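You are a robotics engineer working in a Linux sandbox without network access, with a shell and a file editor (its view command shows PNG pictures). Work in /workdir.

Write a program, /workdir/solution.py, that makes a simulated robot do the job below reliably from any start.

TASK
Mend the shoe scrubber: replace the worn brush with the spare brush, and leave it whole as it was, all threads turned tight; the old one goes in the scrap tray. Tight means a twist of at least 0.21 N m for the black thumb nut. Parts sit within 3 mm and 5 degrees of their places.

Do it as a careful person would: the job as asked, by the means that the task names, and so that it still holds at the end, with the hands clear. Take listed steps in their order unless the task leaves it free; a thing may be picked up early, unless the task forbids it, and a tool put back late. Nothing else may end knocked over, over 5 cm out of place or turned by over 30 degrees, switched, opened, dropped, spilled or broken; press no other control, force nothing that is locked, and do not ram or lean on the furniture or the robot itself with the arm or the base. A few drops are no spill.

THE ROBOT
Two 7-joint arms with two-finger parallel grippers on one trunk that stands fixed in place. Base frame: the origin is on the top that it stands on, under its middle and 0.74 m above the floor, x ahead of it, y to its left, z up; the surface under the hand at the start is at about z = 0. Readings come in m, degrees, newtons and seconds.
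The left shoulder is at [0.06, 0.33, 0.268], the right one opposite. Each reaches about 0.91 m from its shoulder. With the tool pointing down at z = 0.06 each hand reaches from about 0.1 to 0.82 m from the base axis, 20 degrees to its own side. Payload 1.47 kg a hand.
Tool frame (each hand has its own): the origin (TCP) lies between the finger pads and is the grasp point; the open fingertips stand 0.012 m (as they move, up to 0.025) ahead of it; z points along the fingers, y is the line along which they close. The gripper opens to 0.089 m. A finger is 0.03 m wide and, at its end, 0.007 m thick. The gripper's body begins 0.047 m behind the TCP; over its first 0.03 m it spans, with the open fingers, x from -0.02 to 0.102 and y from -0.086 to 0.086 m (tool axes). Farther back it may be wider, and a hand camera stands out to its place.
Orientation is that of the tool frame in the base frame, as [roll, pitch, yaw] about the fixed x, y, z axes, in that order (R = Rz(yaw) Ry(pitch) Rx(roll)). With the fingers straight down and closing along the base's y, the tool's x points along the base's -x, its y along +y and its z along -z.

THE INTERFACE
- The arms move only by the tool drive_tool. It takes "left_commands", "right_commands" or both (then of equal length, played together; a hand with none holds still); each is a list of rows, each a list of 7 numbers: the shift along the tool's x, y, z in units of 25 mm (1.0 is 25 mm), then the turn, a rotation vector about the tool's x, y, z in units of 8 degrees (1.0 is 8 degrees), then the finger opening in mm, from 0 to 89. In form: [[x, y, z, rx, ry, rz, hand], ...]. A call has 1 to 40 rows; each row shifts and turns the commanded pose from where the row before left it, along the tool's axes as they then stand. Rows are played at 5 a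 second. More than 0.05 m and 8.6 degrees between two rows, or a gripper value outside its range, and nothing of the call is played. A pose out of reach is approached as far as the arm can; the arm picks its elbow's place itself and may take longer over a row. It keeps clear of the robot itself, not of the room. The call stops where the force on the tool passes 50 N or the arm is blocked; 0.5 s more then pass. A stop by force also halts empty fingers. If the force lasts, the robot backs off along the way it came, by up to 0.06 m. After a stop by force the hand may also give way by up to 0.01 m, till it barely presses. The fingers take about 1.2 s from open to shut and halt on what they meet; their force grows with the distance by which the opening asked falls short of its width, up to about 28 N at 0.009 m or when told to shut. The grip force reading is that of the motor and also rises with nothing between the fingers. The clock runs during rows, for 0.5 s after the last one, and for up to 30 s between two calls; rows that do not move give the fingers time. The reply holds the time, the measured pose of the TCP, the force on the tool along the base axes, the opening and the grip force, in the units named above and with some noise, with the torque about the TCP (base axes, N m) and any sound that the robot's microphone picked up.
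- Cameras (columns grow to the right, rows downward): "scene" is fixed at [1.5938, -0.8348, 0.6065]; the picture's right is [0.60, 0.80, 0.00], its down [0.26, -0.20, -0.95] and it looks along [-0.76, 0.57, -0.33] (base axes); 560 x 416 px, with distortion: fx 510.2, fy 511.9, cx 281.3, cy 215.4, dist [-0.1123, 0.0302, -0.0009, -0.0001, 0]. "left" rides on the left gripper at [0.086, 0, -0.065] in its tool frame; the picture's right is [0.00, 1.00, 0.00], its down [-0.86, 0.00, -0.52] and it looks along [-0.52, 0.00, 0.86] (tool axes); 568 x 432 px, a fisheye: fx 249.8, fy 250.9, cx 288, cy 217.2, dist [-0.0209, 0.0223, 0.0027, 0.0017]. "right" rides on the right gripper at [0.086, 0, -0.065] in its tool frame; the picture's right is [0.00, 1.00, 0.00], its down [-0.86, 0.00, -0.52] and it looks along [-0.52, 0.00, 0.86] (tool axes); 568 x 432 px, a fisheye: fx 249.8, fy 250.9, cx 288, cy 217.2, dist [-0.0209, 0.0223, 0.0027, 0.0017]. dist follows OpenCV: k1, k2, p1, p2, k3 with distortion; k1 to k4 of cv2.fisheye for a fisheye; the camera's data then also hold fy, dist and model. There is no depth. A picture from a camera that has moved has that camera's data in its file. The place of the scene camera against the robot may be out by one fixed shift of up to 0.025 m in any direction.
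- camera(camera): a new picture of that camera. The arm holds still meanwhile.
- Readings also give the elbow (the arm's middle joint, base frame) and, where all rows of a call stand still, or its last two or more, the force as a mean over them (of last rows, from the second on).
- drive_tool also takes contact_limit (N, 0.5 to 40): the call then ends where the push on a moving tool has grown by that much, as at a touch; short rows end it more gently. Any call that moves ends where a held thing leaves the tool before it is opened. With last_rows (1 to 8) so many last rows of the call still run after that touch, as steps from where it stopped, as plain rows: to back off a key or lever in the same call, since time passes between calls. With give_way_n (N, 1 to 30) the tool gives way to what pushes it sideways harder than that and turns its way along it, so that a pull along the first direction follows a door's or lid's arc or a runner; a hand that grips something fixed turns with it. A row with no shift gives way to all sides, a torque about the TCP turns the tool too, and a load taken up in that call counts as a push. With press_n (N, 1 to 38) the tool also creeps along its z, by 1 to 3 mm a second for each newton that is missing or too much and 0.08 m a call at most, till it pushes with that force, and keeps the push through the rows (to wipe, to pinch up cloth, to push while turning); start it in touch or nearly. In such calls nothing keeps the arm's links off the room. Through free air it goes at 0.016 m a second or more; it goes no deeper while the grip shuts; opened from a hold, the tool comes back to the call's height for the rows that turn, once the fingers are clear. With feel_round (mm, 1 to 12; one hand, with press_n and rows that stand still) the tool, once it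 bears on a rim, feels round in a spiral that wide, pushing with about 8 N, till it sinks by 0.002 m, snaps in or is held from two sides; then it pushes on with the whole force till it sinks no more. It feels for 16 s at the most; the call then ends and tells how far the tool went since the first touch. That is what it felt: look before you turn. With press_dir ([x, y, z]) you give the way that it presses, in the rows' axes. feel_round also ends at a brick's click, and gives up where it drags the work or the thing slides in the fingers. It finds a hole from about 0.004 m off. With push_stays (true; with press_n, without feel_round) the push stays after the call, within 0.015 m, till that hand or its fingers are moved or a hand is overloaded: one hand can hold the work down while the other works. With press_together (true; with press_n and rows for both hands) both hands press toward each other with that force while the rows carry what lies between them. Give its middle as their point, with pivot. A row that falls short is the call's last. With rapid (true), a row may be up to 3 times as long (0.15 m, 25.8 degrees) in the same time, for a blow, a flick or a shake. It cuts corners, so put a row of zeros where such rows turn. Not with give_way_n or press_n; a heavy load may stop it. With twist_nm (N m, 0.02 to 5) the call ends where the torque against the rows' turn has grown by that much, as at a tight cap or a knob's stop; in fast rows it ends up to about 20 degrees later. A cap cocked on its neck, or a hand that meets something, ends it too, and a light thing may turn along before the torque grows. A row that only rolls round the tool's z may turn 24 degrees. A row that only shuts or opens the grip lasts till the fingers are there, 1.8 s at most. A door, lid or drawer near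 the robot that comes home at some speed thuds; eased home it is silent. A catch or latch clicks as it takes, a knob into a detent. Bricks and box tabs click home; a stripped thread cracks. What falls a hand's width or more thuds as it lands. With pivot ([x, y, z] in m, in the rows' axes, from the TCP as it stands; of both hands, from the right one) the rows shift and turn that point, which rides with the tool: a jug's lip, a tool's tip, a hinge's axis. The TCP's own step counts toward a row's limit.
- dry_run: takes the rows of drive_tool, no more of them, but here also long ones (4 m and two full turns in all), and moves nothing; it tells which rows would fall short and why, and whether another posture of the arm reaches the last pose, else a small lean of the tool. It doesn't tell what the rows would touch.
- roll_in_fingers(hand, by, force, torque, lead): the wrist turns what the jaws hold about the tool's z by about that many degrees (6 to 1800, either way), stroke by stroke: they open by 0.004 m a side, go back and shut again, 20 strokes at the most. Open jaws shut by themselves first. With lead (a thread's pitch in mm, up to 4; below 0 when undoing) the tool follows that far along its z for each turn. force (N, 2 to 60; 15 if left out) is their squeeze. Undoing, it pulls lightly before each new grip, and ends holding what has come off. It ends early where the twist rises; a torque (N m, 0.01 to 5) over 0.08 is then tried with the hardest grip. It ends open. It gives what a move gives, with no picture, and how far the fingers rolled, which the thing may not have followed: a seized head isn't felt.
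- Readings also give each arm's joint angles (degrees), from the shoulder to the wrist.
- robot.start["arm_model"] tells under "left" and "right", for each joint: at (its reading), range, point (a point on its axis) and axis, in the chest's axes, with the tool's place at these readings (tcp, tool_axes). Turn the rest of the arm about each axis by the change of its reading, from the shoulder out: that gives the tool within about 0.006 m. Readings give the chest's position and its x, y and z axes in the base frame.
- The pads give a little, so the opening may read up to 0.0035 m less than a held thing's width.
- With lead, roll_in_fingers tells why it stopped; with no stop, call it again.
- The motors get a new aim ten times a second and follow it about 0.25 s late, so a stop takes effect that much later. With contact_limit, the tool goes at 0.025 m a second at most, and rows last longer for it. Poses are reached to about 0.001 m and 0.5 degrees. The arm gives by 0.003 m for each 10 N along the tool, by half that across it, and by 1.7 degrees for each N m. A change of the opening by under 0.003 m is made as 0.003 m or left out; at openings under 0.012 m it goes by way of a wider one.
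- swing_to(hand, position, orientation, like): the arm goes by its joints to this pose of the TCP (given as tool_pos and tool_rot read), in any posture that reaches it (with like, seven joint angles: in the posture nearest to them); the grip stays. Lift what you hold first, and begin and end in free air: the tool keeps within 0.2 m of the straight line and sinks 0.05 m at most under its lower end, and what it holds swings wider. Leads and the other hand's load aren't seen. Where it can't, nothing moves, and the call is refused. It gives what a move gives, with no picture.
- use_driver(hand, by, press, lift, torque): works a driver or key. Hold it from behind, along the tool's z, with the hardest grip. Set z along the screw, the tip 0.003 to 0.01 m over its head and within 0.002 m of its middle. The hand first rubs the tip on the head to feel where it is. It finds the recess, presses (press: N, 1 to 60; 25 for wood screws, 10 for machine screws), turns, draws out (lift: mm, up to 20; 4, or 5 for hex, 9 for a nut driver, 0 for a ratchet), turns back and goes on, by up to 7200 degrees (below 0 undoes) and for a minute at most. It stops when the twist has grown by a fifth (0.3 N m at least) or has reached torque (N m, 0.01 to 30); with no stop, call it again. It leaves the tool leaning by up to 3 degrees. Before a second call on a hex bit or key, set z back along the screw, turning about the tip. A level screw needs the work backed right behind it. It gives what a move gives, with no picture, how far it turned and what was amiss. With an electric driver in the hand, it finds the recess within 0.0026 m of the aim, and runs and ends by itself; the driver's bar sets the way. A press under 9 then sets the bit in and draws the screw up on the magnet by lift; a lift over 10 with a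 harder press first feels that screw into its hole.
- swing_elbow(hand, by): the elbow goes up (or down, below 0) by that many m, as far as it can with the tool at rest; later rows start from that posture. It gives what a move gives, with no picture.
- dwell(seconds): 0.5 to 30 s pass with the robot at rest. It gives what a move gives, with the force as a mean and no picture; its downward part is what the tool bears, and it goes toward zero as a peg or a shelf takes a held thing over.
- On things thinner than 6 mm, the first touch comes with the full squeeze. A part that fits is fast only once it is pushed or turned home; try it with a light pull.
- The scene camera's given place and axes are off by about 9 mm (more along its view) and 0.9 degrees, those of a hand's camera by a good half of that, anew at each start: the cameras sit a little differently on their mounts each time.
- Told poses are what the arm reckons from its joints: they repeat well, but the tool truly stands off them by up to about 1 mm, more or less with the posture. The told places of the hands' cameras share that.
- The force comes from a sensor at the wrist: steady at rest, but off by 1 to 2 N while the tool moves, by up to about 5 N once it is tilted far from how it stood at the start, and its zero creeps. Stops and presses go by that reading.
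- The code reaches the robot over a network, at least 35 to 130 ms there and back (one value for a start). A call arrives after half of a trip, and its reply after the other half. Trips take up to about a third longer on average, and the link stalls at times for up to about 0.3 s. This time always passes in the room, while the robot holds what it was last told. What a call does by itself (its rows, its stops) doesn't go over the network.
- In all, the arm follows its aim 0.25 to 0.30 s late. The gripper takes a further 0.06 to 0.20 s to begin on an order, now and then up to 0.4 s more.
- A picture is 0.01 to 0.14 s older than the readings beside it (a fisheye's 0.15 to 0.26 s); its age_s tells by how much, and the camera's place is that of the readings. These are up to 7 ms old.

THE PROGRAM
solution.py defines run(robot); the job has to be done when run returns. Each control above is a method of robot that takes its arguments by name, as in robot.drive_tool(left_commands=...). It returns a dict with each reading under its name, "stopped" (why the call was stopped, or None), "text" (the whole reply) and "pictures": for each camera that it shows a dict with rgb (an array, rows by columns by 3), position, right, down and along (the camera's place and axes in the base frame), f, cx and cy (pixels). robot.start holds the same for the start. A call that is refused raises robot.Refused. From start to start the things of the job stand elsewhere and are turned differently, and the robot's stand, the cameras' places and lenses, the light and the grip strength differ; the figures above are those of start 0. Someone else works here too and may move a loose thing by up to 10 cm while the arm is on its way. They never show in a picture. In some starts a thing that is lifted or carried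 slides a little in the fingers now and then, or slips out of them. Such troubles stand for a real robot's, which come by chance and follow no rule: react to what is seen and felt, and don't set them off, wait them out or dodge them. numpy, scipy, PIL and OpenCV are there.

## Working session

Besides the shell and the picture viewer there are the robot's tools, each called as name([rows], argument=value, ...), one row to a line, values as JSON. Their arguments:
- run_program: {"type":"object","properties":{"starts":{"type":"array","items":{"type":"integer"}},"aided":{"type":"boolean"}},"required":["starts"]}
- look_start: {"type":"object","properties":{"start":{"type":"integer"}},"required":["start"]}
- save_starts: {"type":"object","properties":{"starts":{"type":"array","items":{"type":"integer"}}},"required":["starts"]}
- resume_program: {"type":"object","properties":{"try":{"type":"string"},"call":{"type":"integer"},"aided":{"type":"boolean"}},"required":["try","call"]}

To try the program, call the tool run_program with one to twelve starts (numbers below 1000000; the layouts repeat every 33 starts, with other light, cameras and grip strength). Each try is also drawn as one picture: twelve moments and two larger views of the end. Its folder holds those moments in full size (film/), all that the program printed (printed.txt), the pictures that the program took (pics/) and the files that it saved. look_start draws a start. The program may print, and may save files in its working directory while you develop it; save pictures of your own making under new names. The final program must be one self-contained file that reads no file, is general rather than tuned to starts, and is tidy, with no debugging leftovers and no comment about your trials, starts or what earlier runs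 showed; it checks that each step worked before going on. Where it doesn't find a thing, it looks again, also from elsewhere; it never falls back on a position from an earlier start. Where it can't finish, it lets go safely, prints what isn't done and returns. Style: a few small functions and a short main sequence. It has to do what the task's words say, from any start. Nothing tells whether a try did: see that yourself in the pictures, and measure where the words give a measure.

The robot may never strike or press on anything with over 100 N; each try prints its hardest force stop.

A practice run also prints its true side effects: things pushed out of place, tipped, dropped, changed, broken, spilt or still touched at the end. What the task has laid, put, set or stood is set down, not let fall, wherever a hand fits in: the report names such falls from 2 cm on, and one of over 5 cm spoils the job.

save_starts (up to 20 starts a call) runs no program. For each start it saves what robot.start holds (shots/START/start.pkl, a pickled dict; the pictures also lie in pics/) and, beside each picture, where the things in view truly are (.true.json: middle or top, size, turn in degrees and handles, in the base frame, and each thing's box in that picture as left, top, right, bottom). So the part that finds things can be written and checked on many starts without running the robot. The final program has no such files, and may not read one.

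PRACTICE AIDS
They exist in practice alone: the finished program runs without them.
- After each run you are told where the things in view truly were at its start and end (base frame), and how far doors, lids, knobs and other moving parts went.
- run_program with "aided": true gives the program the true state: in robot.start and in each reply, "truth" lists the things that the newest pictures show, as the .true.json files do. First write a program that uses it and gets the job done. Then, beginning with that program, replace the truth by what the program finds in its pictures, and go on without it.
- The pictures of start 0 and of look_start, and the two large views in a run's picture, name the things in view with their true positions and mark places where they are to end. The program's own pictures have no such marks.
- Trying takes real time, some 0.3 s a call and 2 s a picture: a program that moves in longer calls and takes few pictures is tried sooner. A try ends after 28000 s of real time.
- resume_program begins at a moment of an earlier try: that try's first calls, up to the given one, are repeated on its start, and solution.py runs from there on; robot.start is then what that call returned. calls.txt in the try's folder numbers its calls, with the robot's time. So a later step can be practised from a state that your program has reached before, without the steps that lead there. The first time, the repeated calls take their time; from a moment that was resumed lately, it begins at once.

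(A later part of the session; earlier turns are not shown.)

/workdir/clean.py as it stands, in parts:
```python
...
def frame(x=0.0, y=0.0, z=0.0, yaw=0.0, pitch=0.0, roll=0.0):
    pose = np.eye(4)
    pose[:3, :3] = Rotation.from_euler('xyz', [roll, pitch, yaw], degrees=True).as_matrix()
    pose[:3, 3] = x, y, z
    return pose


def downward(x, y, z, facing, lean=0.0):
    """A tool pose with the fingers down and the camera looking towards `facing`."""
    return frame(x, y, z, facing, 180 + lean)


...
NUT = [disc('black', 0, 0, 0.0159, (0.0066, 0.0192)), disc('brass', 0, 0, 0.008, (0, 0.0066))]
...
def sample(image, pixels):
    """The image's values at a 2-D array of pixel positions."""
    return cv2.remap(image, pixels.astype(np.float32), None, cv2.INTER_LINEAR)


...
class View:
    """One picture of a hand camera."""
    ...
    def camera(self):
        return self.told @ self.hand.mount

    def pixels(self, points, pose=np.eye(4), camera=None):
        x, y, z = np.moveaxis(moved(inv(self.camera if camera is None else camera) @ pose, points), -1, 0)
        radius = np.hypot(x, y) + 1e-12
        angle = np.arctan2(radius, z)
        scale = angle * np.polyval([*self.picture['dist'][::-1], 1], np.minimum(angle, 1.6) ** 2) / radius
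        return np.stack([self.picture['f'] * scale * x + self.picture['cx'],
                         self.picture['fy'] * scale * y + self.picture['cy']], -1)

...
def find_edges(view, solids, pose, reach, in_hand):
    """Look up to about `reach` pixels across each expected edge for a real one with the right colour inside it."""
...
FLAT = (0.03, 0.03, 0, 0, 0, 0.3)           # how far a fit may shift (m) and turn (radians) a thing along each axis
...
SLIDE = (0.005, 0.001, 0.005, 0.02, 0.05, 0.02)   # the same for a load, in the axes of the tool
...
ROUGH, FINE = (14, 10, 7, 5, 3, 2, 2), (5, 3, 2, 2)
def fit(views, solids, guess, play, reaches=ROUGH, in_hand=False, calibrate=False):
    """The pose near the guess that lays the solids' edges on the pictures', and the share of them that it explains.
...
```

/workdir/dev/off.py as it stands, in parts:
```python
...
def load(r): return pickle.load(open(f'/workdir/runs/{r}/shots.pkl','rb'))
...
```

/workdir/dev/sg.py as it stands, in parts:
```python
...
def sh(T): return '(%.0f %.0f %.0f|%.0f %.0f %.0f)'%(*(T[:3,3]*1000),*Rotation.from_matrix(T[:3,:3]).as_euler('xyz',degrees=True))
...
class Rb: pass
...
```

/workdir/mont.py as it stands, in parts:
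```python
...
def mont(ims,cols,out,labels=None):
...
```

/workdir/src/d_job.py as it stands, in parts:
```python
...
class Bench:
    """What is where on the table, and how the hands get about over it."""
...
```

```bash
cd /workdir; cat ev; echo; grep -n -v "^  #" runs/025_start206/log.txt | cut -c1-190 | tail -45
```

```text
#!/bin/bash
# ev run from-pattern n : events only
awk -v p="$2" '$0 ~ p {f=1} f' runs/$1/log.txt | grep -E "DROP|!!|sight|grasp|RECOV|FAILED" | grep -v "sight scrubber" | sed -E -e 's/([0-9])\.[0-9]([ |)])/\1\2/g' -e "s/Mishap\('the (thumb nut|side brush|spare brush|worn brush)?//" -e 's/(thumb nut|side brush|spare brush) //' | head -${3:-40} | cut -c1-${4:-150}

390:>> take ['side brush']
393:   fit <genexpr> 1 (691.1 -289.8 0.0|0.0 0.0 -135.1) -> (692.1 -288.7 0.0|0.0 0.0 -135.1) share 0.99
394:   sight side brush True (692.1 -288.7 0.0|0.0 0.0 -135.1) []
398:   fit confirm 1 (692.1 -288.7 0.0|0.0 0.0 -135.1) -> (690.6 -289.8 0.0|0.0 0.0 -135.2) share 0.95
399:   grasp side brush right (0.0 -22.0 54.0|180.0 0.0 180.0) regular
407:   fit <genexpr> 1 (532.2 -141.7 0.0|0.0 0.0 42.4) -> (537.0 -131.3 0.0|0.0 0.0 40.2) share 0.93
408:   sight scrubber True (537.0 -131.3 0.0|0.0 0.0 40.2) []
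411:   fit check_load 1 (454.3 -200.8 135.6|-0.1 0.2 130.2) -> (453.6 -201.1 130.3|0.0 0.3 130.4) share 0.95
412:   held (-0.2 22.8 59.4|-179.9 -0.1 179.8) []
415:   fit check_load 1 (455.0 -201.2 108.9|0.0 -0.4 130.2) -> (454.2 -201.4 103.6|0.1 -0.5 130.4) share 0.88
416:   held (-0.3 22.7 59.4|-179.9 0.1 179.8) []
417:   fit confirm 1 (537.0 -131.3 0.0|0.0 0.0 40.2) -> (536.8 -131.2 0.0|0.0 0.0 40.2) share 0.92
420:   fit check_load 1 (455.2 -200.4 109.4|0.0 0.1 129.7) -> (454.4 -200.9 104.0|0.2 0.0 130.0) share 0.85
421:   held (-0.2 22.9 59.5|-179.8 0.1 179.7) []
422:   fit confirm 1 (536.8 -131.2 0.0|0.0 0.0 40.2) -> (536.5 -131.3 0.0|0.0 0.0 40.2) share 0.91
423:>> slide_home ['']
429:>> put_on ['thumb nut']
430:>> take ['thumb nut']
433:   fit <genexpr> 1 (420.2 15.1 0.0|0.0 0.0 75.0) -> (418.6 13.5 0.0|0.0 0.0 75.0) share 0.50
434:   sight thumb nut True (418.6 13.5 0.0|0.0 0.0 75.0) []
438:   fit confirm 1 (418.6 13.5 0.0|0.0 0.0 75.0) -> (419.5 13.7 0.0|0.0 0.0 75.0) share 0.15
439:!! approach Mishap('the thumb nut has been moved')
440:>> put_on ['thumb nut']
441:>> take ['thumb nut']
445:   fit <genexpr> 1 (418.6 18.5 0.0|0.0 0.0 75.0) -> (420.0 13.7 0.0|0.0 0.0 75.0) share 0.95
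446:   sight thumb nut True (420.0 13.7 0.0|0.0 0.0 75.0) []
450:   fit confirm 1 (420.0 13.7 0.0|0.0 0.0 75.0) -> (420.1 12.9 0.0|0.0 0.0 75.0) share 0.75
451:   grasp thumb nut right (0.0 0.0 28.0|180.0 0.0 30.0) regular
459:   fit <genexpr> 1 (536.5 -131.3 0.0|0.0 0.0 38.2) -> (537.2 -132.1 0.0|0.0 0.0 40.3) share 0.86
460:   sight scrubber True (537.2 -132.1 0.0|0.0 0.0 40.3) []
463:   fit check_load 1 (618.7 -61.6 161.2|0.1 -0.1 40.3) -> (618.7 -61.2 163.7|-0.2 0.3 40.3) share 0.43
464:   held (0.3 -0.1 25.9|179.8 -0.4 30.0) []
467:   fit check_load 1 (619.8 -63.4 101.3|0.1 -0.1 40.3) -> (619.4 -64.2 102.7|0.0 0.1 40.3) share 0.36
468:   held (-1.0 -0.1 27.0|180.0 -0.1 30.0) []
469:   fit confirm 1 (537.2 -132.1 0.0|0.0 0.0 40.3) -> (537.4 -132.1 0.0|0.0 0.0 40.2) share 0.89
472:   fit check_load 1 (620.8 -61.6 102.6|0.1 -0.1 40.3) -> (620.4 -61.3 104.9|0.0 0.3 40.3) share 0.50
473:   held (0.1 -0.5 26.1|180.0 -0.4 30.0) []
474:   fit confirm 1 (537.4 -132.1 0.0|0.0 0.0 40.2) -> (537.3 -132.2 0.0|0.0 0.0 40.2) share 0.90
477:   fit check_load 1 (620.5 -62.7 101.6|0.0 -0.7 39.8) -> (620.2 -63.2 103.6|0.0 -0.5 39.8) share 0.50
478:   held (-0.6 -0.2 26.4|180.0 -0.2 30.0) []
479:   fit confirm 1 (537.3 -132.2 0.0|0.0 0.0 40.2) -> (537.5 -132.4 0.0|0.0 0.0 40.2) share 0.92
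480:>> slide_home ['']
486:>> screw_on ['right', 'thumb nut']
555:!! screw_on Trouble('a thumb nut does not get tight')
556:>> withdraw []
```

View /workdir/runs/025_start206/film.png

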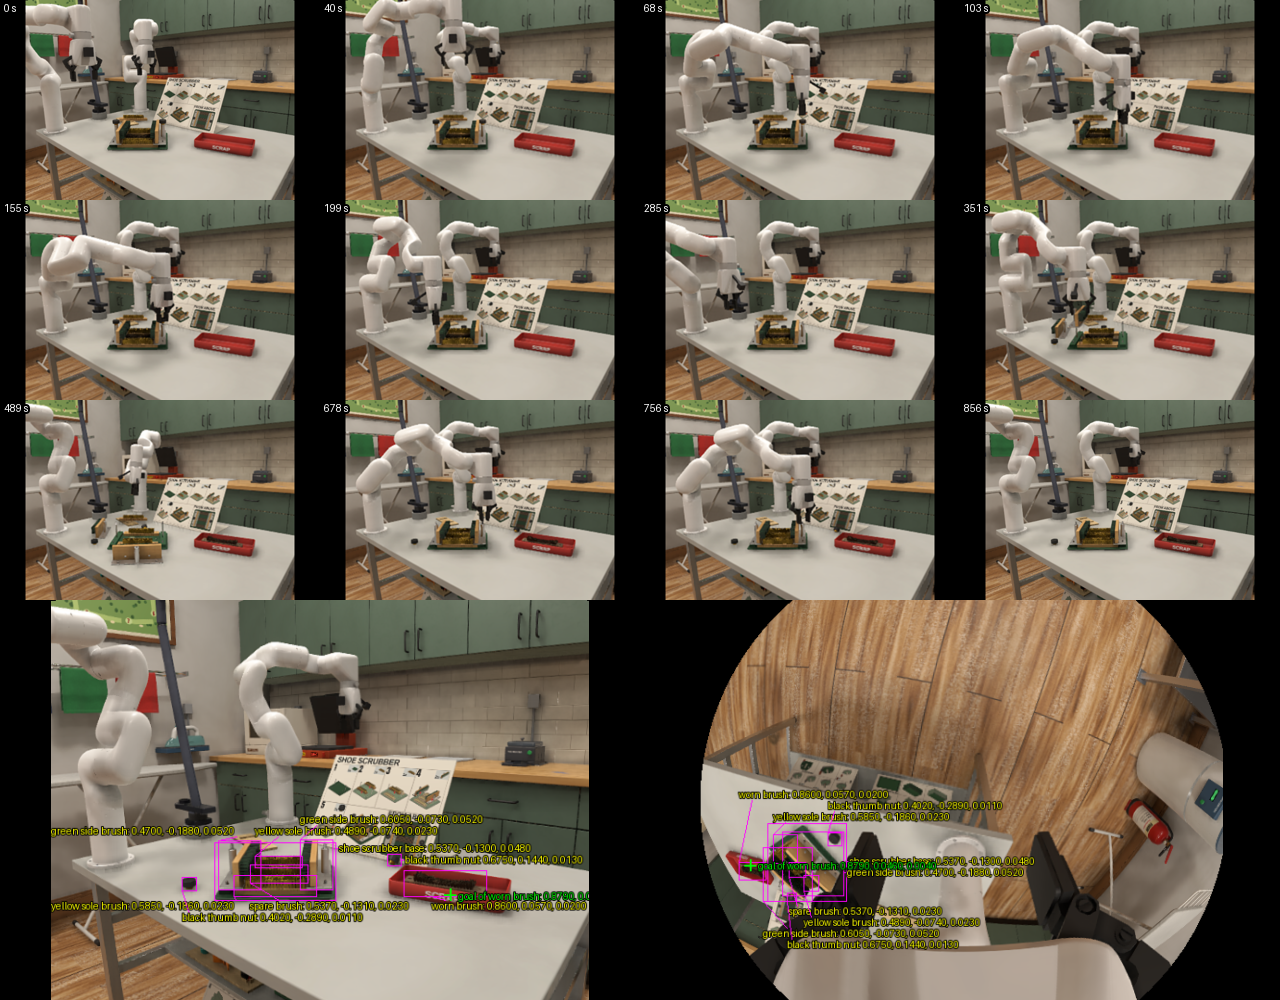

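```bash
cd /workdir; sed -n '451,505p;548,556p' runs/025_start206/log.txt | grep "  #" | sed -E 's/ q \[[^]]*\]//' | cut -c1-230
```

```text
  #313 t632 r take<bring<put_on n2 [420.4, 13.1, 73.0] [180.0, -0.1, 105.3] F [-0.1, 0.0, 0.0] Tz 0.0 w 0.0496 
  #314 t634 r creep<take<bring n11 [420.1, 13.3, 28.4] [-180.0, -0.1, 104.8] F [-0.2, 0.0, -0.2] Tz 0.0 w 0.0496 
  #315 t636 r grip<take<bring n1 [420.1, 13.4, 28.6] [-180.0, -0.1, 104.8] F [-0.2, 0.1, 0.1] Tz 0.0 w 0.0317 
  #316 t638 r creep<take<bring n6 [420.3, 13.1, 48.1] [-180.0, -0.1, 104.8] F [-0.4, 0.2, -0.5] Tz -0.01 w 0.0317 
  #317 t640 r rise<take<bring n7 [420.4, 12.8, 189.2] [-179.9, 0.0, 104.7] F [-0.2, 0.4, -0.4] Tz 0.0 w 0.0317 
  #318 t642 r cruise<fly<bring n8 [619.3, -61.9, 191.0] [180.0, -0.2, 70.3] F [0.1, 0.1, -0.3] Tz -0.01 w 0.0304 
  #319 t642 look 61 locate
  #320 t644 r cruise<fly<bring n2 [618.7, -61.6, 189.6] [180.0, -0.1, 70.3] F [-0.1, -0.1, -0.5] Tz 0.01 w 0.0304 
  #321 t644 look 62 put_on
  #322 t647 r creep<line_up<put_on n13 [619.8, -63.4, 129.7] [180.0, -0.1, 70.3] F [0.0, 0.1, 0.0] Tz 0.0 w 0.0304 
  #323 t647 look 63 line_up
  #324 t648 r creep<line_up<put_on n2 [620.8, -61.6, 131.0] [180.0, -0.1, 70.3] F [-0.1, 0.4, -0.2] Tz -0.01 w 0.0304 
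  #325 t648 look 64 line_up
  #326 t649 r creep<line_up<put_on n2 [620.3, -62.9, 130.0] [179.7, -0.6, 69.8] F [0.1, 0.0, -0.2] Tz 0.01 w 0.0304 
  #327 t649 look 65 line_up
  #328 t651 r creep<slide_home<put_on n4 [619.4, -60.5, 122.8] [-179.9, -0.2, 70.4] F [-1.6, 1.7, 2.4] Tz 0.01 w 0.0304 
  #329 t653 r creep<slide_home<put_on n10 [619.0, -60.7, 122.0] [-179.7, -0.4, 70.5] F [-1.8, 1.8, 1.5] Tz 0.0 w 0.0304 stopped in row 6 (right hand): the force on the tool changed by as much as was asked; the commanded pose now l
  #330 t664 r slide_home<put_on<persist n2 [615.3, -44.7, 113.4] [179.6, 0.5, 70.1] F [-0.3, 1.5, 0.9] Tz 0.01 w 0.0304 the right tool went since the first touch: [-0.0038, 0.0157, -0.0085] | stopped in row 2 (right hand): it sank
  #331 t665 r creep<slide_home<put_on n4 [615.1, -45.0, 121.1] [179.6, 0.5, 70.2] F [-0.1, -0.1, -0.5] Tz 0.0 w 0.0304 
  #332 t667 r creep<slide_home<put_on n8 [615.3, -44.7, 113.9] [179.6, 0.5, 70.2] F [0.2, 0.5, -0.4] Tz 0.02 w 0.0304 
  #333 t668 r spin<twist<screw_on n10 [618.8, -45.3, 116.0] [179.1, 0.2, 46.9] F [-1.2, 2.4, 0.9] Tz 0.0 w 0.0304 stopped in row 4 (right hand): the torque grew by the amount asked; the commanded pose is now the measured one
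  #334 t670 r grip<swing_back<screw_on n1 [619.5, -46.3, 115.7] [179.3, 0.1, 47.0] F [-0.4, -0.1, -0.2] Tz 0.0 w 0.0424 
  #335 t672 r spin<swing_back<screw_on n8 [619.3, -46.3, 119.6] [-179.7, 0.5, 168.0] F [-0.3, 0.0, -0.5] Tz 0.0 w 0.0424 
  #336 t673 r grip<screw_on<put_on n1 [619.9, -46.4, 120.8] [-179.6, 0.6, 167.9] F [-0.2, -1.3, 2.8] Tz 0.0 w 0.0195 
  #337 t674 r spin<twist<tighten n3 [619.7, -46.1, 120.7] [-179.6, 0.9, 163.6] F [1.7, -0.2, 2.7] Tz 0.03 w 0.0192 
  #338 t675 r spin<twist<tighten n3 [619.7, -46.1, 120.8] [-179.9, 0.9, 160.0] F [1.7, -0.3, 3.3] Tz 0.02 w 0.0192 
  #339 t677 r spin<twist<tighten n3 [620.1, -46.3, 120.9] [179.9, 0.7, 155.8] F [0.8, 0.2, 3.2] Tz 0.03 w 0.0192 
  #340 t678 r spin<twist<tighten n3 [619.8, -46.2, 120.8] [-179.9, 0.8, 151.7] F [0.2, -0.9, 3.6] Tz 0.03 w 0.0195 
  #341 t679 r spin<twist<tighten n3 [619.9, -46.3, 120.7] [-179.8, 1.0, 147.7] F [0.6, -1.2, 3.3] Tz 0.02 w 0.0195 
  #342 t680 r spin<twist<tighten n3 [619.8, -46.2, 120.8] [-180.0, 0.6, 143.9] F [-0.6, -0.9, 4.3] Tz 0.0 w 0.0195 
  #343 t682 r spin<twist<tighten n3 [619.9, -46.7, 120.7] [179.9, 0.9, 140.0] F [1.0, 0.0, 3.4] Tz 0.01 w 0.0192 
  #344 t683 r spin<twist<tighten n3 [620.0, -46.8, 120.8] [179.7, 0.8, 135.8] F [1.5, -0.9, 3.3] Tz 0.03 w 0.0192 
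  #345 t684 r spin<twist<tighten n3 [619.9, -47.1, 120.9] [179.8, 0.8, 131.7] F [1.4, -0.6, 3.8] Tz 0.02 w 0.0192 
  #346 t685 r spin<twist<tighten n3 [620.2, -47.4, 121.0] [179.7, 0.7, 127.9] F [1.4, -0.6, 3.8] Tz 0.01 w 0.0192 
  #347 t687 r spin<twist<tighten n3 [620.4, -47.2, 120.9] [179.7, 1.0, 123.8] F [1.0, -1.3, 4.1] Tz 0.01 w 0.0192 
  #348 t688 r spin<twist<tighten n3 [619.2, -46.5, 119.7] [179.9, 0.8, 120.0] F [-1.5, -0.6, 3.0] Tz -0.01 w 0.0195 
  #349 t691 r spin<twist<screw_on n12 [619.1, -46.7, 117.8] [-179.5, -0.4, -114.5] F [0.0, -0.3, 0.0] Tz 0.0 w 0.0192 
  #350 t693 r grip<swing_back<screw_on n1 [619.1, -46.6, 118.0] [-179.5, -0.4, -114.4] F [-0.4, 0.1, 0.3] Tz 0.0 w 0.0424 
  #351 t696 r spin<swing_back<screw_on n15 [618.9, -46.4, 118.0] [-179.9, 0.5, 167.9] F [0.0, -0.3, -0.1] Tz 0.0 w 0.0424 
  #394 t826 r grip<swing_back<screw_on n1 [616.9, -53.4, 110.0] [-179.3, -0.2, -114.6] F [-0.7, 0.4, 0.0] Tz 0.0 w 0.0424 
  #395 t829 r spin<swing_back<screw_on n15 [616.4, -52.9, 111.2] [-179.8, 0.5, 167.3] F [0.0, 0.4, 0.0] Tz 0.0 w 0.0424 
  #396 t831 r grip<screw_on<put_on n1 [617.2, -53.8, 111.5] [-179.8, 0.5, 167.2] F [-0.2, 0.1, 0.0] Tz 0.0 w 0.0184 
  #397 t839 r spin<twist<screw_on n38 [617.3, -52.8, 111.9] [-179.2, -0.3, -114.6] F [-0.1, 0.1, -0.1] Tz -0.01 w 0.0184 
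  #398 t840 r grip<swing_back<screw_on n1 [617.4, -52.8, 111.6] [-179.2, -0.4, -114.5] F [0.0, 0.0, 0.0] Tz 0.01 w 0.0424 
  #399 t844 r spin<swing_back<screw_on n14 [617.1, -53.0, 109.7] [-179.8, 0.6, 167.3] F [-0.4, 0.0, -0.2] Tz 0.0 w 0.0424 
  #400 t845 r grip<screw_on<put_on n1 [617.1, -53.4, 109.9] [-179.7, 0.6, 167.3] F [-0.3, -1.3, 0.0] Tz 0.0 w 0.0189 
```

```bash
cd /workdir; cat mont.py | head -30; grep -n "look" runs/025_start206/log.txt | sed -n '56,68p' | cut -c1-80; python3 mont.py runs/025_start206 "[58,60,62,63,64,65]" 3 3 "(218,150,358,290)"
```

```text
import sys, pickle, cv2, numpy as np
from PIL import Image
def mont(ims,cols,out,labels=None):
    h,w=ims[0].shape[:2]
    rows=(len(ims)+cols-1)//cols
    M=np.zeros((rows*h,cols*w,3),np.uint8)
    for i,im in enumerate(ims):
        im=np.ascontiguousarray(cv2.resize(im,(w,h)))
        cv2.putText(im,str(labels[i] if labels else i),(4,16),0,0.55,(255,0,255),2)
        M[i//cols*h:(i//cols+1)*h,i%cols*w:(i%cols+1)*w]=im
    Image.fromarray(M).save(out)
if __name__=='__main__':
    S=pickle.load(open(sys.argv[1]+'/shots.pkl','rb'))
    idx=eval(sys.argv[2]) if len(sys.argv)>2 else range(len(S))
    cols=int(sys.argv[3]) if len(sys.argv)>3 else 3
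    k=float(sys.argv[4]) if len(sys.argv)>4 else 1
    box=eval(sys.argv[5]) if len(sys.argv)>5 else (0,0,568,432)
    mont([cv2.resize(S[i]['pic']['rgb'][box[1]:box[3],box[0]:box[2]],None,fx=k,fy=k,interpolation=cv2.INTER_CUBIC) for i in idx],cols,'v/a.png',[f"{i} {S[i]['tag']}" for i in idx])
317:  #232 t468 l cruise<fly<look_round n7 [250.0, 85.0, 190.5] [180.0, -0.1, -5
318:  #233 t468 look 40 look_round
319:  #234 t471 l cruise<fly<look_round n7 [250.0, 84.6, 190.2] [-179.9, -0.1, -
320:  #235 t471 look 41 look_round
325:  #239 t496 look 42 approach
334:  #246 t510 look 43 locate
338:  #248 t512 look 44 put_on
342:  #250 t518 look 45 line_up
357:  #259 t537 look 46 locate
362:  #262 t543 look 47 approach
371:  #269 t555 look 48 locate
375:  #271 t556 look 49 put_on
379:  #273 t559 look 50 line_up
```

```bash
cd /workdir; cat > dev/nf.py <<'E'
"""draw nut fits: python3 nf.py RUN "[shots]" """
from sg import *
d='/workdir/runs/'+sys.argv[1]; S=pickle.load(open(d+'/shots.pkl','rb'))
r=Rb(); first={n:next(s for s in S if s['cam']==n) for n in('left','right')}
r.start={**first['left']['state'],'pictures':{n:first[n]['pic'] for n in first}}
b=Bench(r); ims=[]; labs=[]
for k,pos in eval(sys.argv[2]):
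    s=S[k]; h=[h for h in b.hands if h.name==s['cam']][0]; h.readings=s['state']; h.mount=s['mount']; h.load=None
    v=View(h,s['pic'])
    if pos is None: pose,share=fit([v],NUT,v.tool@inv(downward(0,0,0.028,0)),SLIDE,in_hand=True)
    else: pose,share=fit([v],NUT,frame(*pos),FLAT,FINE)
    c=v.pixels(np.array([[0,0,.012]]),pose)[0].round().astype(int); K=4; R=52
    e=find_edges(v,NUT,pose,2,pos is None)
    im=cv2.resize(v.picture['rgb'],None,fx=K,fy=K,interpolation=cv2.INTER_CUBIC)
    for p in v.pixels(e.points,pose): cv2.circle(im,tuple(np.round((p+.5)*K-.5).astype(int)),2,(255,0,0),-1)
    for p in e.pixels[e.found]: cv2.circle(im,tuple(np.round((p+.5)*K-.5).astype(int)),2,(0,255,255),-1)
    ims.append(im[(c[1]-R)*K:(c[1]+R)*K,(c[0]-R)*K:(c[0]+R)*K]); labs.append('%d %.2f'%(k,share))
    print(k,s['tag'],sh(pose),share,'white',np.exp(h.white)-6,'nut',v.rgb[c[1]-8,c[0]+12],[round(float(v.colours['black'][c[1]-8+i,c[0]+12]),2) for i in (-3,0,3)])
mont(ims,3,'/workdir/v/a.png',labs)
E
cd dev; python3 nf.py 025_start206 "[(58,(.420,.0135,0)),(60,(.420,.0135,0)),(62,None),(63,None),(64,None),(65,None)]"
```

```text
58 approach (420 14 0|0 0 0) 0.05 white [207.99998 203.      190.00003] nut [38.02738  36.109875 33.337868] [1.0, 1.0, 1.0]
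60 approach (420 13 0|0 0 -0) 0.75 white [207.99998 203.      190.00003] nut [50.82976  48.828503 45.221466] [1.0, 1.0, 1.0]
62 put_on (619 -61 164|-0 -0 -110) 0.55 white [207.99998 203.      190.00003] nut [28.80534  25.270386 22.914364] [0.94, 1.0, 1.0]
63 line_up (619 -64 103|-0 -0 -110) 0.5 white [207.99998 203.      190.00003] nut [27.289135 24.175411 22.289968] [1.0, 1.0, 1.0]
64 line_up (620 -62 105|-0 -0 -110) 0.55 white [207.99998 203.      190.00003] nut [28.08978  24.949945 22.866203] [1.0, 1.0, 1.0]
65 line_up (620 -63 104|0 0 -110) 0.55 white [207.99998 203.      190.00003] nut [27.736443 24.484186 22.709072] [1.0, 1.0, 1.0]
```

View /workdir/v/a.png

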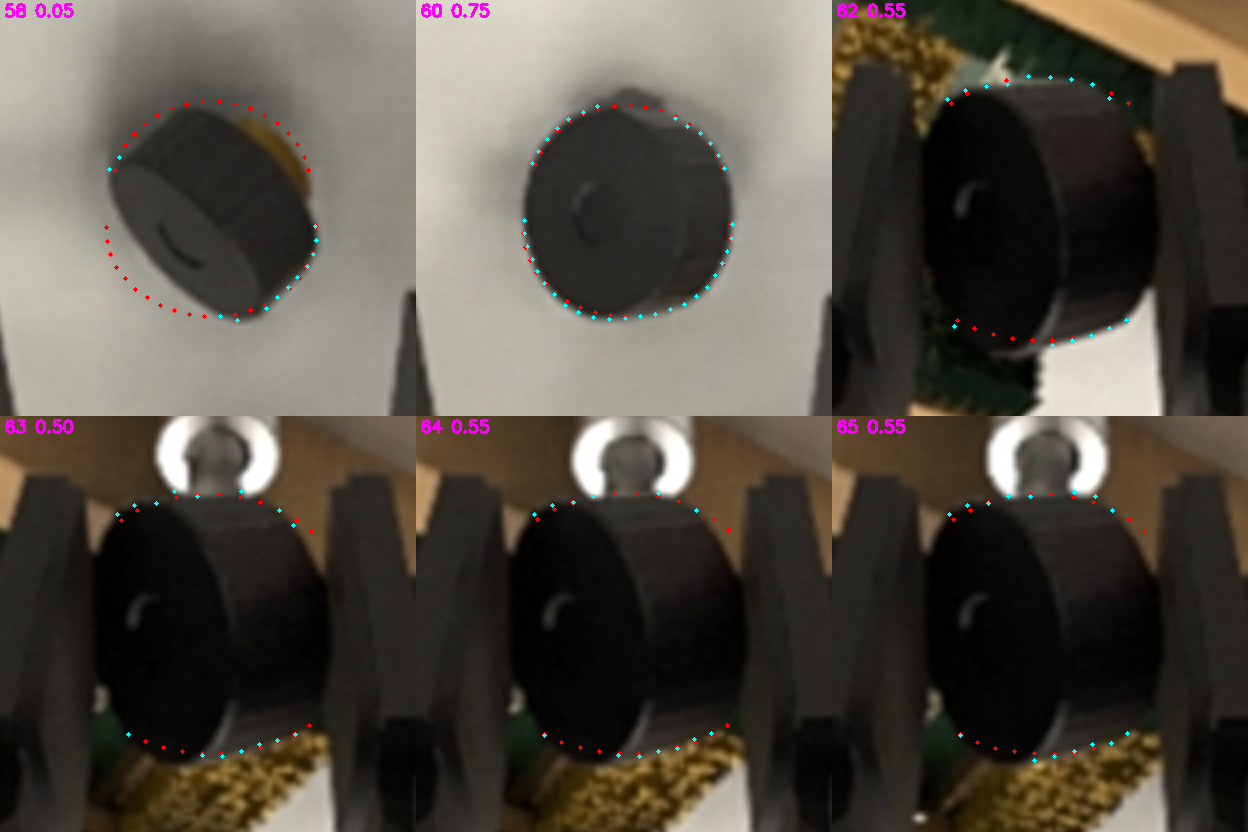

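```bash
cd /workdir; awk '/>> park/{c++} c==1' runs/025_start206/log.txt | head -24 | sed -E 's/ q \[[^]]*\]//' | cut -c1-200; echo; grep -n "thumb nut\|!!" runs/025_start199/log.txt | grep -v ">>" | cut -c1-150
```

```text
>> park ['right']
>> set_down ['right', '']
  #79 t165 r cruise<fly<set_down n14 [419.6, 9.6, 189.7] [179.9, -0.1, 75.3] F [-0.1, 0.4, 0.0] Tz -0.01 w 0.0312 
  #80 t165 look 14 set_down
   fit check_load 1 (419.7 9.6 161.0|-0.1 -0.1 75.3) -> (419.1 9.5 161.6|0.1 0.2 75.3) share 1.00
   held (-0.2 -0.5 28.1|-179.8 -0.3 -0.0) []
  #81 t166 r set_down<park<take_off n2 [421.2, 10.1, 190.6] [179.9, -0.1, 74.7] F [0.0, 0.5, -0.5] Tz 0.0 w 0.0312 
  #82 t174 r creep<set_down<park n33 [421.3, 10.5, 33.9] [179.8, -0.4, 74.8] F [0.1, 0.2, 0.0] Tz 0.01 w 0.0312 
  #83 t175 r creep<set_down<park n10 [420.9, 10.7, 28.6] [179.8, -0.4, 75.2] F [0.3, 0.3, 0.1] Tz 0.0 w 0.0312 stopped in row 6 (right hand): the force on the tool changed by as much as was asked; the
  #84 t176 r grip<let_go<set_down n1 [420.8, 10.7, 28.6] [179.8, -0.4, 75.3] F [0.0, 0.2, 0.0] Tz 0.0 w 0.0432 
  #85 t178 r let_go<set_down<park n6 [420.2, 10.6, 78.5] [179.8, -0.4, 75.3] F [-0.1, 0.5, -0.3] Tz -0.01 w 0.0432 
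  #86 t180 r rise<let_go<set_down n6 [420.9, 10.8, 190.3] [179.8, -0.4, 75.3] F [-0.3, 0.2, -0.1] Tz 0.0 w 0.0432 
  #87 t180 look 15 locate
   fit <genexpr> 1 (420.0 15.0 0.0|0.0 0.0 75.0) -> (420.2 10.1 0.0|0.0 0.0 75.0) share 1.00
   sight thumb nut True (420.2 10.1 0.0|0.0 0.0 75.0) []
>> take_off ['thumb nut']
>> take ['thumb nut']
  #88 t182 r cruise<fly<approach n5 [455.1, -202.1, 189.8] [-179.7, 0.0, 10.3] F [0.0, 0.0, -0.3] Tz -0.01 w 0.0499 
  #89 t182 look 16 locate
   fit <genexpr> 1 (537.8 -131.9 0.0|0.0 0.0 42.4) -> (537.4 -130.4 0.0|0.0 0.0 40.3) share 0.66
   sight scrubber True (537.4 -130.4 0.0|0.0 0.0 40.3) []
  #90 t184 r cruise<fly<approach n2 [454.9, -200.4, 189.6] [-180.0, 0.4, 10.3] F [0.0, 0.0, 0.2] Tz 0.0 w 0.0499 
  #91 t186 r creep<approach<take n8 [455.4, -200.5, 156.4] [179.8, -0.2, 10.3] F [0.2, 0.4, -0.3] Tz 0.0 w 0.0499 
  #92 t186 look 17 approach

46:   grasp thumb nut left (0.0 0.0 28.0|-180.0 0.0 -120.0) regular
101:   sight thumb nut True (431.1 319.7 0.0|0.0 0.0 60.0) []
112:   grasp thumb nut left (0.0 0.0 28.0|180.0 0.0 30.0) regular
167:   sight thumb nut True (280.0 -60.2 0.0|0.0 0.0 -105.0) []
400:   sight thumb nut True (431.2 318.7 0.0|0.0 0.0 60.0) []
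405:   grasp thumb nut left (0.0 0.0 28.0|-180.0 0.0 -120.0) regular
481:   sight thumb nut True (280.7 -60.0 0.0|0.0 0.0 -105.0) []
486:!! approach Mishap('the thumb nut has been moved')
494:   sight thumb nut True (202.5 -33.2 0.0|0.0 0.0 -105.0) []
495:!! approach Mishap('the thumb nut has been moved')
501:   sight thumb nut True (201.4 -31.9 0.0|0.0 0.0 -105.0) []
506:   grasp thumb nut left (0.0 0.0 28.0|180.0 0.0 -0.0) regular
```

```bash
cd /workdir; cat > dev/at.py <<'E'
"""crops round a world point in all shots: python3 at.py RUN x y first last [R]"""
from sg import *
d='/workdir/runs/'+sys.argv[1]; S=pickle.load(open(d+'/shots.pkl','rb'))
r=Rb(); first={n:next(s for s in S if s['cam']==n) for n in('left','right')}
r.start={**first['left']['state'],'pictures':{n:first[n]['pic'] for n in first}}
b=Bench(r); ims=[]; labs=[]; P=np.array([[float(sys.argv[2]),float(sys.argv[3]),.012]]); size=float(sys.argv[6]) if len(sys.argv)>6 else .05
for k in range(int(sys.argv[4]),min(int(sys.argv[5])+1,len(S))):
    s=S[k]; h=[h for h in b.hands if h.name==s['cam']][0]; h.readings=s['state']; h.mount=s['mount']; h.load=None
    v=View(h,s['pic']); c=v.pixels(P)[0]
    if not(0<c[0]<567 and 0<c[1]<431) or sample(v.past_fingers,c[None,None])[0,0]<.5: continue
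    R=max(14,int(250*size/norm(v.camera[:3,3]-P[0])))
    ims.append(cv2.resize(cv2.getRectSubPix(v.picture['rgb'],(2*R,2*R),tuple(map(float,c))),(150,150),interpolation=cv2.INTER_CUBIC)); labs.append('%d t%.0f'%(k,s['state']['clock']))
mont(ims,8,'/workdir/v/a.png',labs)
E
cd dev; python3 at.py 025_start206 .42 .012 15 60
```

```text
(no output)
```

View /workdir/v/a.png

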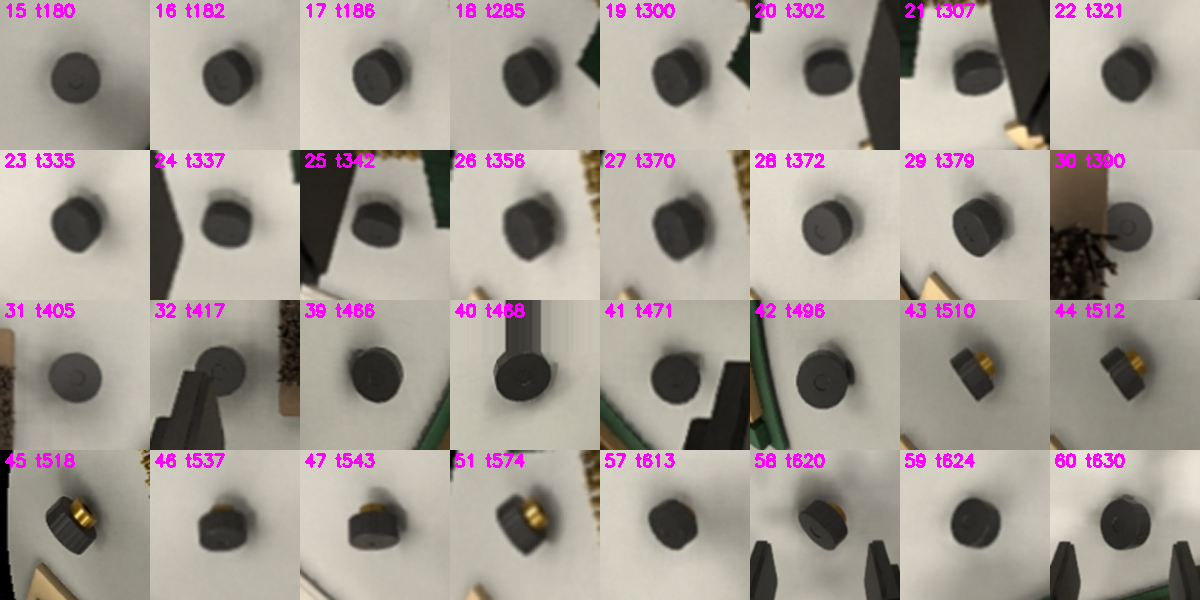

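```bash
cd /workdir; awk '/ t390 look/{f=1} / t466 look/{f=0} f' runs/025_start206/log.txt | sed -E 's/ q \[[^]]*\]//; s/ Tz [-0-9.]*//' | grep -v "fit " | cut -c1-150
```

```text
  #190 t390 look 30 set_down
   held (16.4 -0.8 28.7|-179.8 0.4 -0.4) []
  #191 t391 r set_down<park<bring n2 [346.6, -46.1, 189.5] [180.0, 0.4, 74.9] F [0.2, 0.0, -1.1] w 0.036 
  #192 t398 r creep<set_down<park n32 [345.4, -47.3, 34.1] [180.0, 0.4, 74.5] F [-0.1, 0.2, -0.8] w 0.0355 
  #193 t400 r creep<set_down<park n9 [347.0, -46.0, 27.3] [179.5, 0.0, 74.6] F [-0.6, 0.3, 2.0] w 0.0355 stopped in row 7 (right hand): the force on t
  #194 t401 r grip<let_go<set_down n1 [347.0, -46.1, 27.3] [179.8, 0.5, 74.6] F [-0.2, 0.1, -0.2] w 0.0467 
  #195 t403 r let_go<set_down<park n6 [345.9, -46.6, 77.1] [179.8, 0.5, 74.6] F [0.0, 0.4, -0.5] w 0.0467 
  #196 t405 r rise<let_go<set_down n6 [346.4, -46.5, 190.7] [179.8, 0.4, 74.6] F [-0.1, 0.0, 0.0] w 0.0467 
  #197 t405 look 31 locate
   sight worn brush True (350.2 -30.7 0.0|0.0 0.0 74.8) []
>> take ['worn brush']
  #198 t408 r rise<go_home<approach n9 [345.6, -45.7, 360.1] [179.8, 0.5, 74.6] F [0.0, -0.2, 0.0] w 0.0467 
  #199 t411 r swing [143.8, -650.1, 360.4] [-179.9, -0.2, -75.0] None
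  #200 t414 l cruise<fly<approach n13 [364.7, 27.1, 358.6] [179.8, -34.9, -105.0] F [0.0, 0.4, 0.4] w 0.0547 
  #201 t417 l fly<approach<take n10 [366.6, 27.8, 190.1] [-179.9, -35.2, -105.2] F [0.4, 0.5, 0.6] w 0.0547 
  #202 t417 look 32 locate
   sight worn brush True (352.1 -32.6 0.0|0.0 0.0 74.6) []
  #203 t418 l cruise<fly<approach n2 [368.2, 24.5, 190.6] [-179.9, -35.2, -105.7] F [0.3, 0.5, 0.4] w 0.0547 
  #204 t424 l creep<approach<take n25 [368.5, 27.1, 72.0] [179.8, -34.6, -105.6] F [0.2, 0.1, 0.4] w 0.0547 
  #205 t424 look 33 approach
   grasp worn brush left (60.0 0.0 27.0|180.0 -35.0 180.0) regular
  #206 t425 l take<bring<scrap n2 [368.0, 26.7, 72.0] [-179.6, -34.8, -105.4] F [0.1, 0.3, 0.4] w 0.0547 
  #207 t428 l creep<take<bring n11 [367.3, 25.9, 27.0] [179.9, -35.3, -105.1] F [-0.3, 0.5, 0.1] w 0.0547 
  #208 t429 l grip<take<bring n1 [368.1, 26.1, 28.7] [-179.9, -35.3, -105.2] F [-0.1, 1.1, 4.4] w 0.036 
  #209 t431 l creep<take<bring n6 [367.8, 25.8, 47.5] [179.9, -35.2, -105.1] F [0.0, 0.4, -0.5] w 0.036 
  #210 t433 l rise<take<bring n7 [368.4, 25.9, 190.0] [179.9, -35.2, -105.1] F [0.2, 0.6, -0.3] w 0.036 
  #211 t435 l rise<fly<bring n5 [368.7, 26.0, 269.8] [179.7, -35.2, -105.0] F [0.2, 0.4, -0.2] w 0.036 
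  #212 t439 l cruise<fly<bring n17 [736.2, 143.1, 269.4] [179.9, -34.9, 14.1] F [0.2, 0.2, -0.7] w 0.036 
  #213 t440 l fly<bring<scrap n5 [736.4, 143.2, 190.3] [179.9, -34.9, 14.1] F [0.2, 0.4, -0.3] w 0.0355 
  #214 t440 look 34 locate
   sight scrap tray True (879.1 44.0 0.0|0.0 0.0 12.3) []
  #215 t442 l rise<fly<bring n5 [737.0, 142.8, 269.7] [179.9, -34.9, 14.1] F [0.0, 0.4, -0.6] w 0.0355 
  #216 t443 l cruise<fly<bring n3 [774.1, 160.3, 269.6] [-179.7, -35.1, 12.4] F [-0.2, 0.3, -0.6] w 0.0355 
  #217 t445 l fly<bring<scrap n5 [773.4, 159.7, 190.3] [179.9, -35.0, 12.1] F [-0.2, 0.1, -0.5] w 0.0355 
  #218 t445 look 35 locate
   sight scrap tray True (879.9 44.0 0.0|0.0 0.0 12.3) []
  #219 t447 l cruise<fly<bring n5 [799.4, 44.0, 189.5] [179.9, -35.1, 12.1] F [0.0, 0.1, -0.5] w 0.0355 
>> set_down ['left', '']
  #220 t448 l cruise<fly<set_down n2 [800.7, 42.2, 190.4] [179.9, -35.0, 12.6] F [-0.1, 0.3, -0.3] w 0.0355 
  #221 t448 look 36 set_down
   held (28.9 1.0 60.0|-179.6 38.3 -180.0) []
  #222 t449 l set_down<scrap<persist n2 [800.9, 43.8, 190.1] [-179.2, -38.2, 11.8] F [0.1, -0.1, -0.7] w 0.0355 
  #223 t456 l creep<set_down<scrap n31 [799.5, 44.6, 40.1] [-179.6, -38.2, 12.1] F [0.1, 0.2, -0.5] w 0.0355 
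  #224 t458 l creep<set_down<scrap n10 [800.4, 44.2, 32.7] [-179.7, -38.6, 12.1] F [-0.2, 0.1, 1.0] w 0.0355 stopped in row 9 (left hand): the force o
  #225 t460 l grip<let_go<set_down n1 [800.4, 44.2, 32.5] [-179.7, -38.6, 12.1] F [0.1, 0.2, 0.2] w 0.048 
  #226 t461 l let_go<set_down<scrap n6 [800.5, 44.7, 82.5] [180.0, -38.2, 12.2] F [-0.1, 0.0, 0.2] w 0.048 
  #227 t463 l rise<let_go<set_down n6 [800.5, 44.3, 189.7] [180.0, -38.2, 12.2] F [0.0, -0.2, 0.0] w 0.048 
  #228 t463 look 37 locate
   sight scrap tray True (879.3 45.8 0.0|0.0 0.0 11.6) []
  #229 t463 look 38 locate
   sight worn brush True (860.2 56.4 4.0|0.0 0.0 -167.7) []
>> put_on ['spare brush']
>> take ['spare brush']
  #230 t466 l cruise<fly<look_round n11 [250.2, 84.9, 189.1] [-180.0, -0.2, 57.7] F [0.0, 0.2, 0.7] w 0.048 
```

```bash
cd /workdir; grep -n -v "^  #" runs/025_start229/log.txt | awk '/put_on ..side/{f=1} f' | grep -v "fit\|held" | cut -c1-130 | head -60; grep -n "look" runs/025_start229/log.txt | tail -52 | head -12 | cut -c1-60
```

```text
321:>> put_on ['side brush']
322:>> take ['side brush']
326:   sight side brush True (410.2 39.1 0.0|0.0 0.0 135.1) []
331:   grasp side brush left (0.0 -22.0 54.0|180.0 0.0 180.0) regular
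339:   sight scrubber False (205.5 100.7 0.0|0.0 0.0 -90.1) []
347:   sight scrubber True (206.1 100.3 0.0|0.0 0.0 -89.9) []
357:>> slide_home ['']
363:>> put_on ['side brush']
364:>> take ['side brush']
368:   sight side brush True (521.5 411.1 0.0|0.0 0.0 90.0) []
373:!! approach Mishap('the side brush has been moved')
374:>> put_on ['side brush']
375:>> take ['side brush']
380:   sight side brush True (568.7 466.4 0.0|0.0 0.0 94.1) []
381:!! approach Mishap('the side brush has been moved')
382:>> put_on ['side brush']
383:>> take ['side brush']
387:   sight side brush True (568.7 466.9 0.0|0.0 0.0 94.0) []
392:   grasp side brush left (0.0 -22.0 54.0|180.0 0.0 -0.0) regular
399:!! put_on Mishap('the side brush slipped out of the fingers')
400:>> put_on ['side brush']
401:>> take ['side brush']
408:   sight side brush True (457.2 562.6 27.6|35.5 1.4 177.3) []
415:   sight side brush False (457.2 562.6 27.6|35.5 1.4 177.3) []
422:   sight side brush False (457.2 562.6 27.6|35.5 1.4 177.3) []
429:   sight side brush True (219.0 101.1 40.6|-110.8 4.5 -175.8) []
436:   sight side brush False (219.0 101.1 40.6|-110.8 4.5 -175.8) []
445:   sight side brush False (219.0 101.1 40.6|-110.8 4.5 -175.8) []
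453:   sight side brush False (219.0 101.1 40.6|-110.8 4.5 -175.8) []
461:   sight side brush False (219.0 101.1 40.6|-110.8 4.5 -175.8) []
469:   sight side brush True (213.3 94.6 20.9|-87.9 4.4 175.0) []
476:   sight side brush False (213.3 94.6 20.9|-87.9 4.4 175.0) []
485:   sight side brush False (213.3 94.6 20.9|-87.9 4.4 175.0) []
486:!! approach Trouble('the side brush cannot be found')
487:>> withdraw []
420:  #297 t634 l cruise<fly<look_round n7 [345.8, 314.1, 35
421:  #298 t634 look 63 look_round
423:  #299 t665 l cruise<fly<look_round n2 [358.7, 360.9, 36
424:  #300 t665 look 64 look_round
425:  #301 t667 l cruise<fly<look_round n7 [360.5, 359.2, 36
426:  #302 t667 look 65 look_round
427:  #303 t670 l cruise<fly<look_round n7 [360.1, 359.6, 35
428:  #304 t670 look 66 look_round
430:  #305 t702 l cruise<fly<look_round n7 [218.4, 100.9, 21
431:  #306 t702 look 67 look_round
432:  #307 t704 l cruise<fly<look_round n7 [219.7, 101.0, 21
433:  #308 t704 look 68 look_round
```

```bash
cd /workdir/dev; python3 at.py 025_start229 .496 .228 52 120 .09
```

```text
(no output)
```

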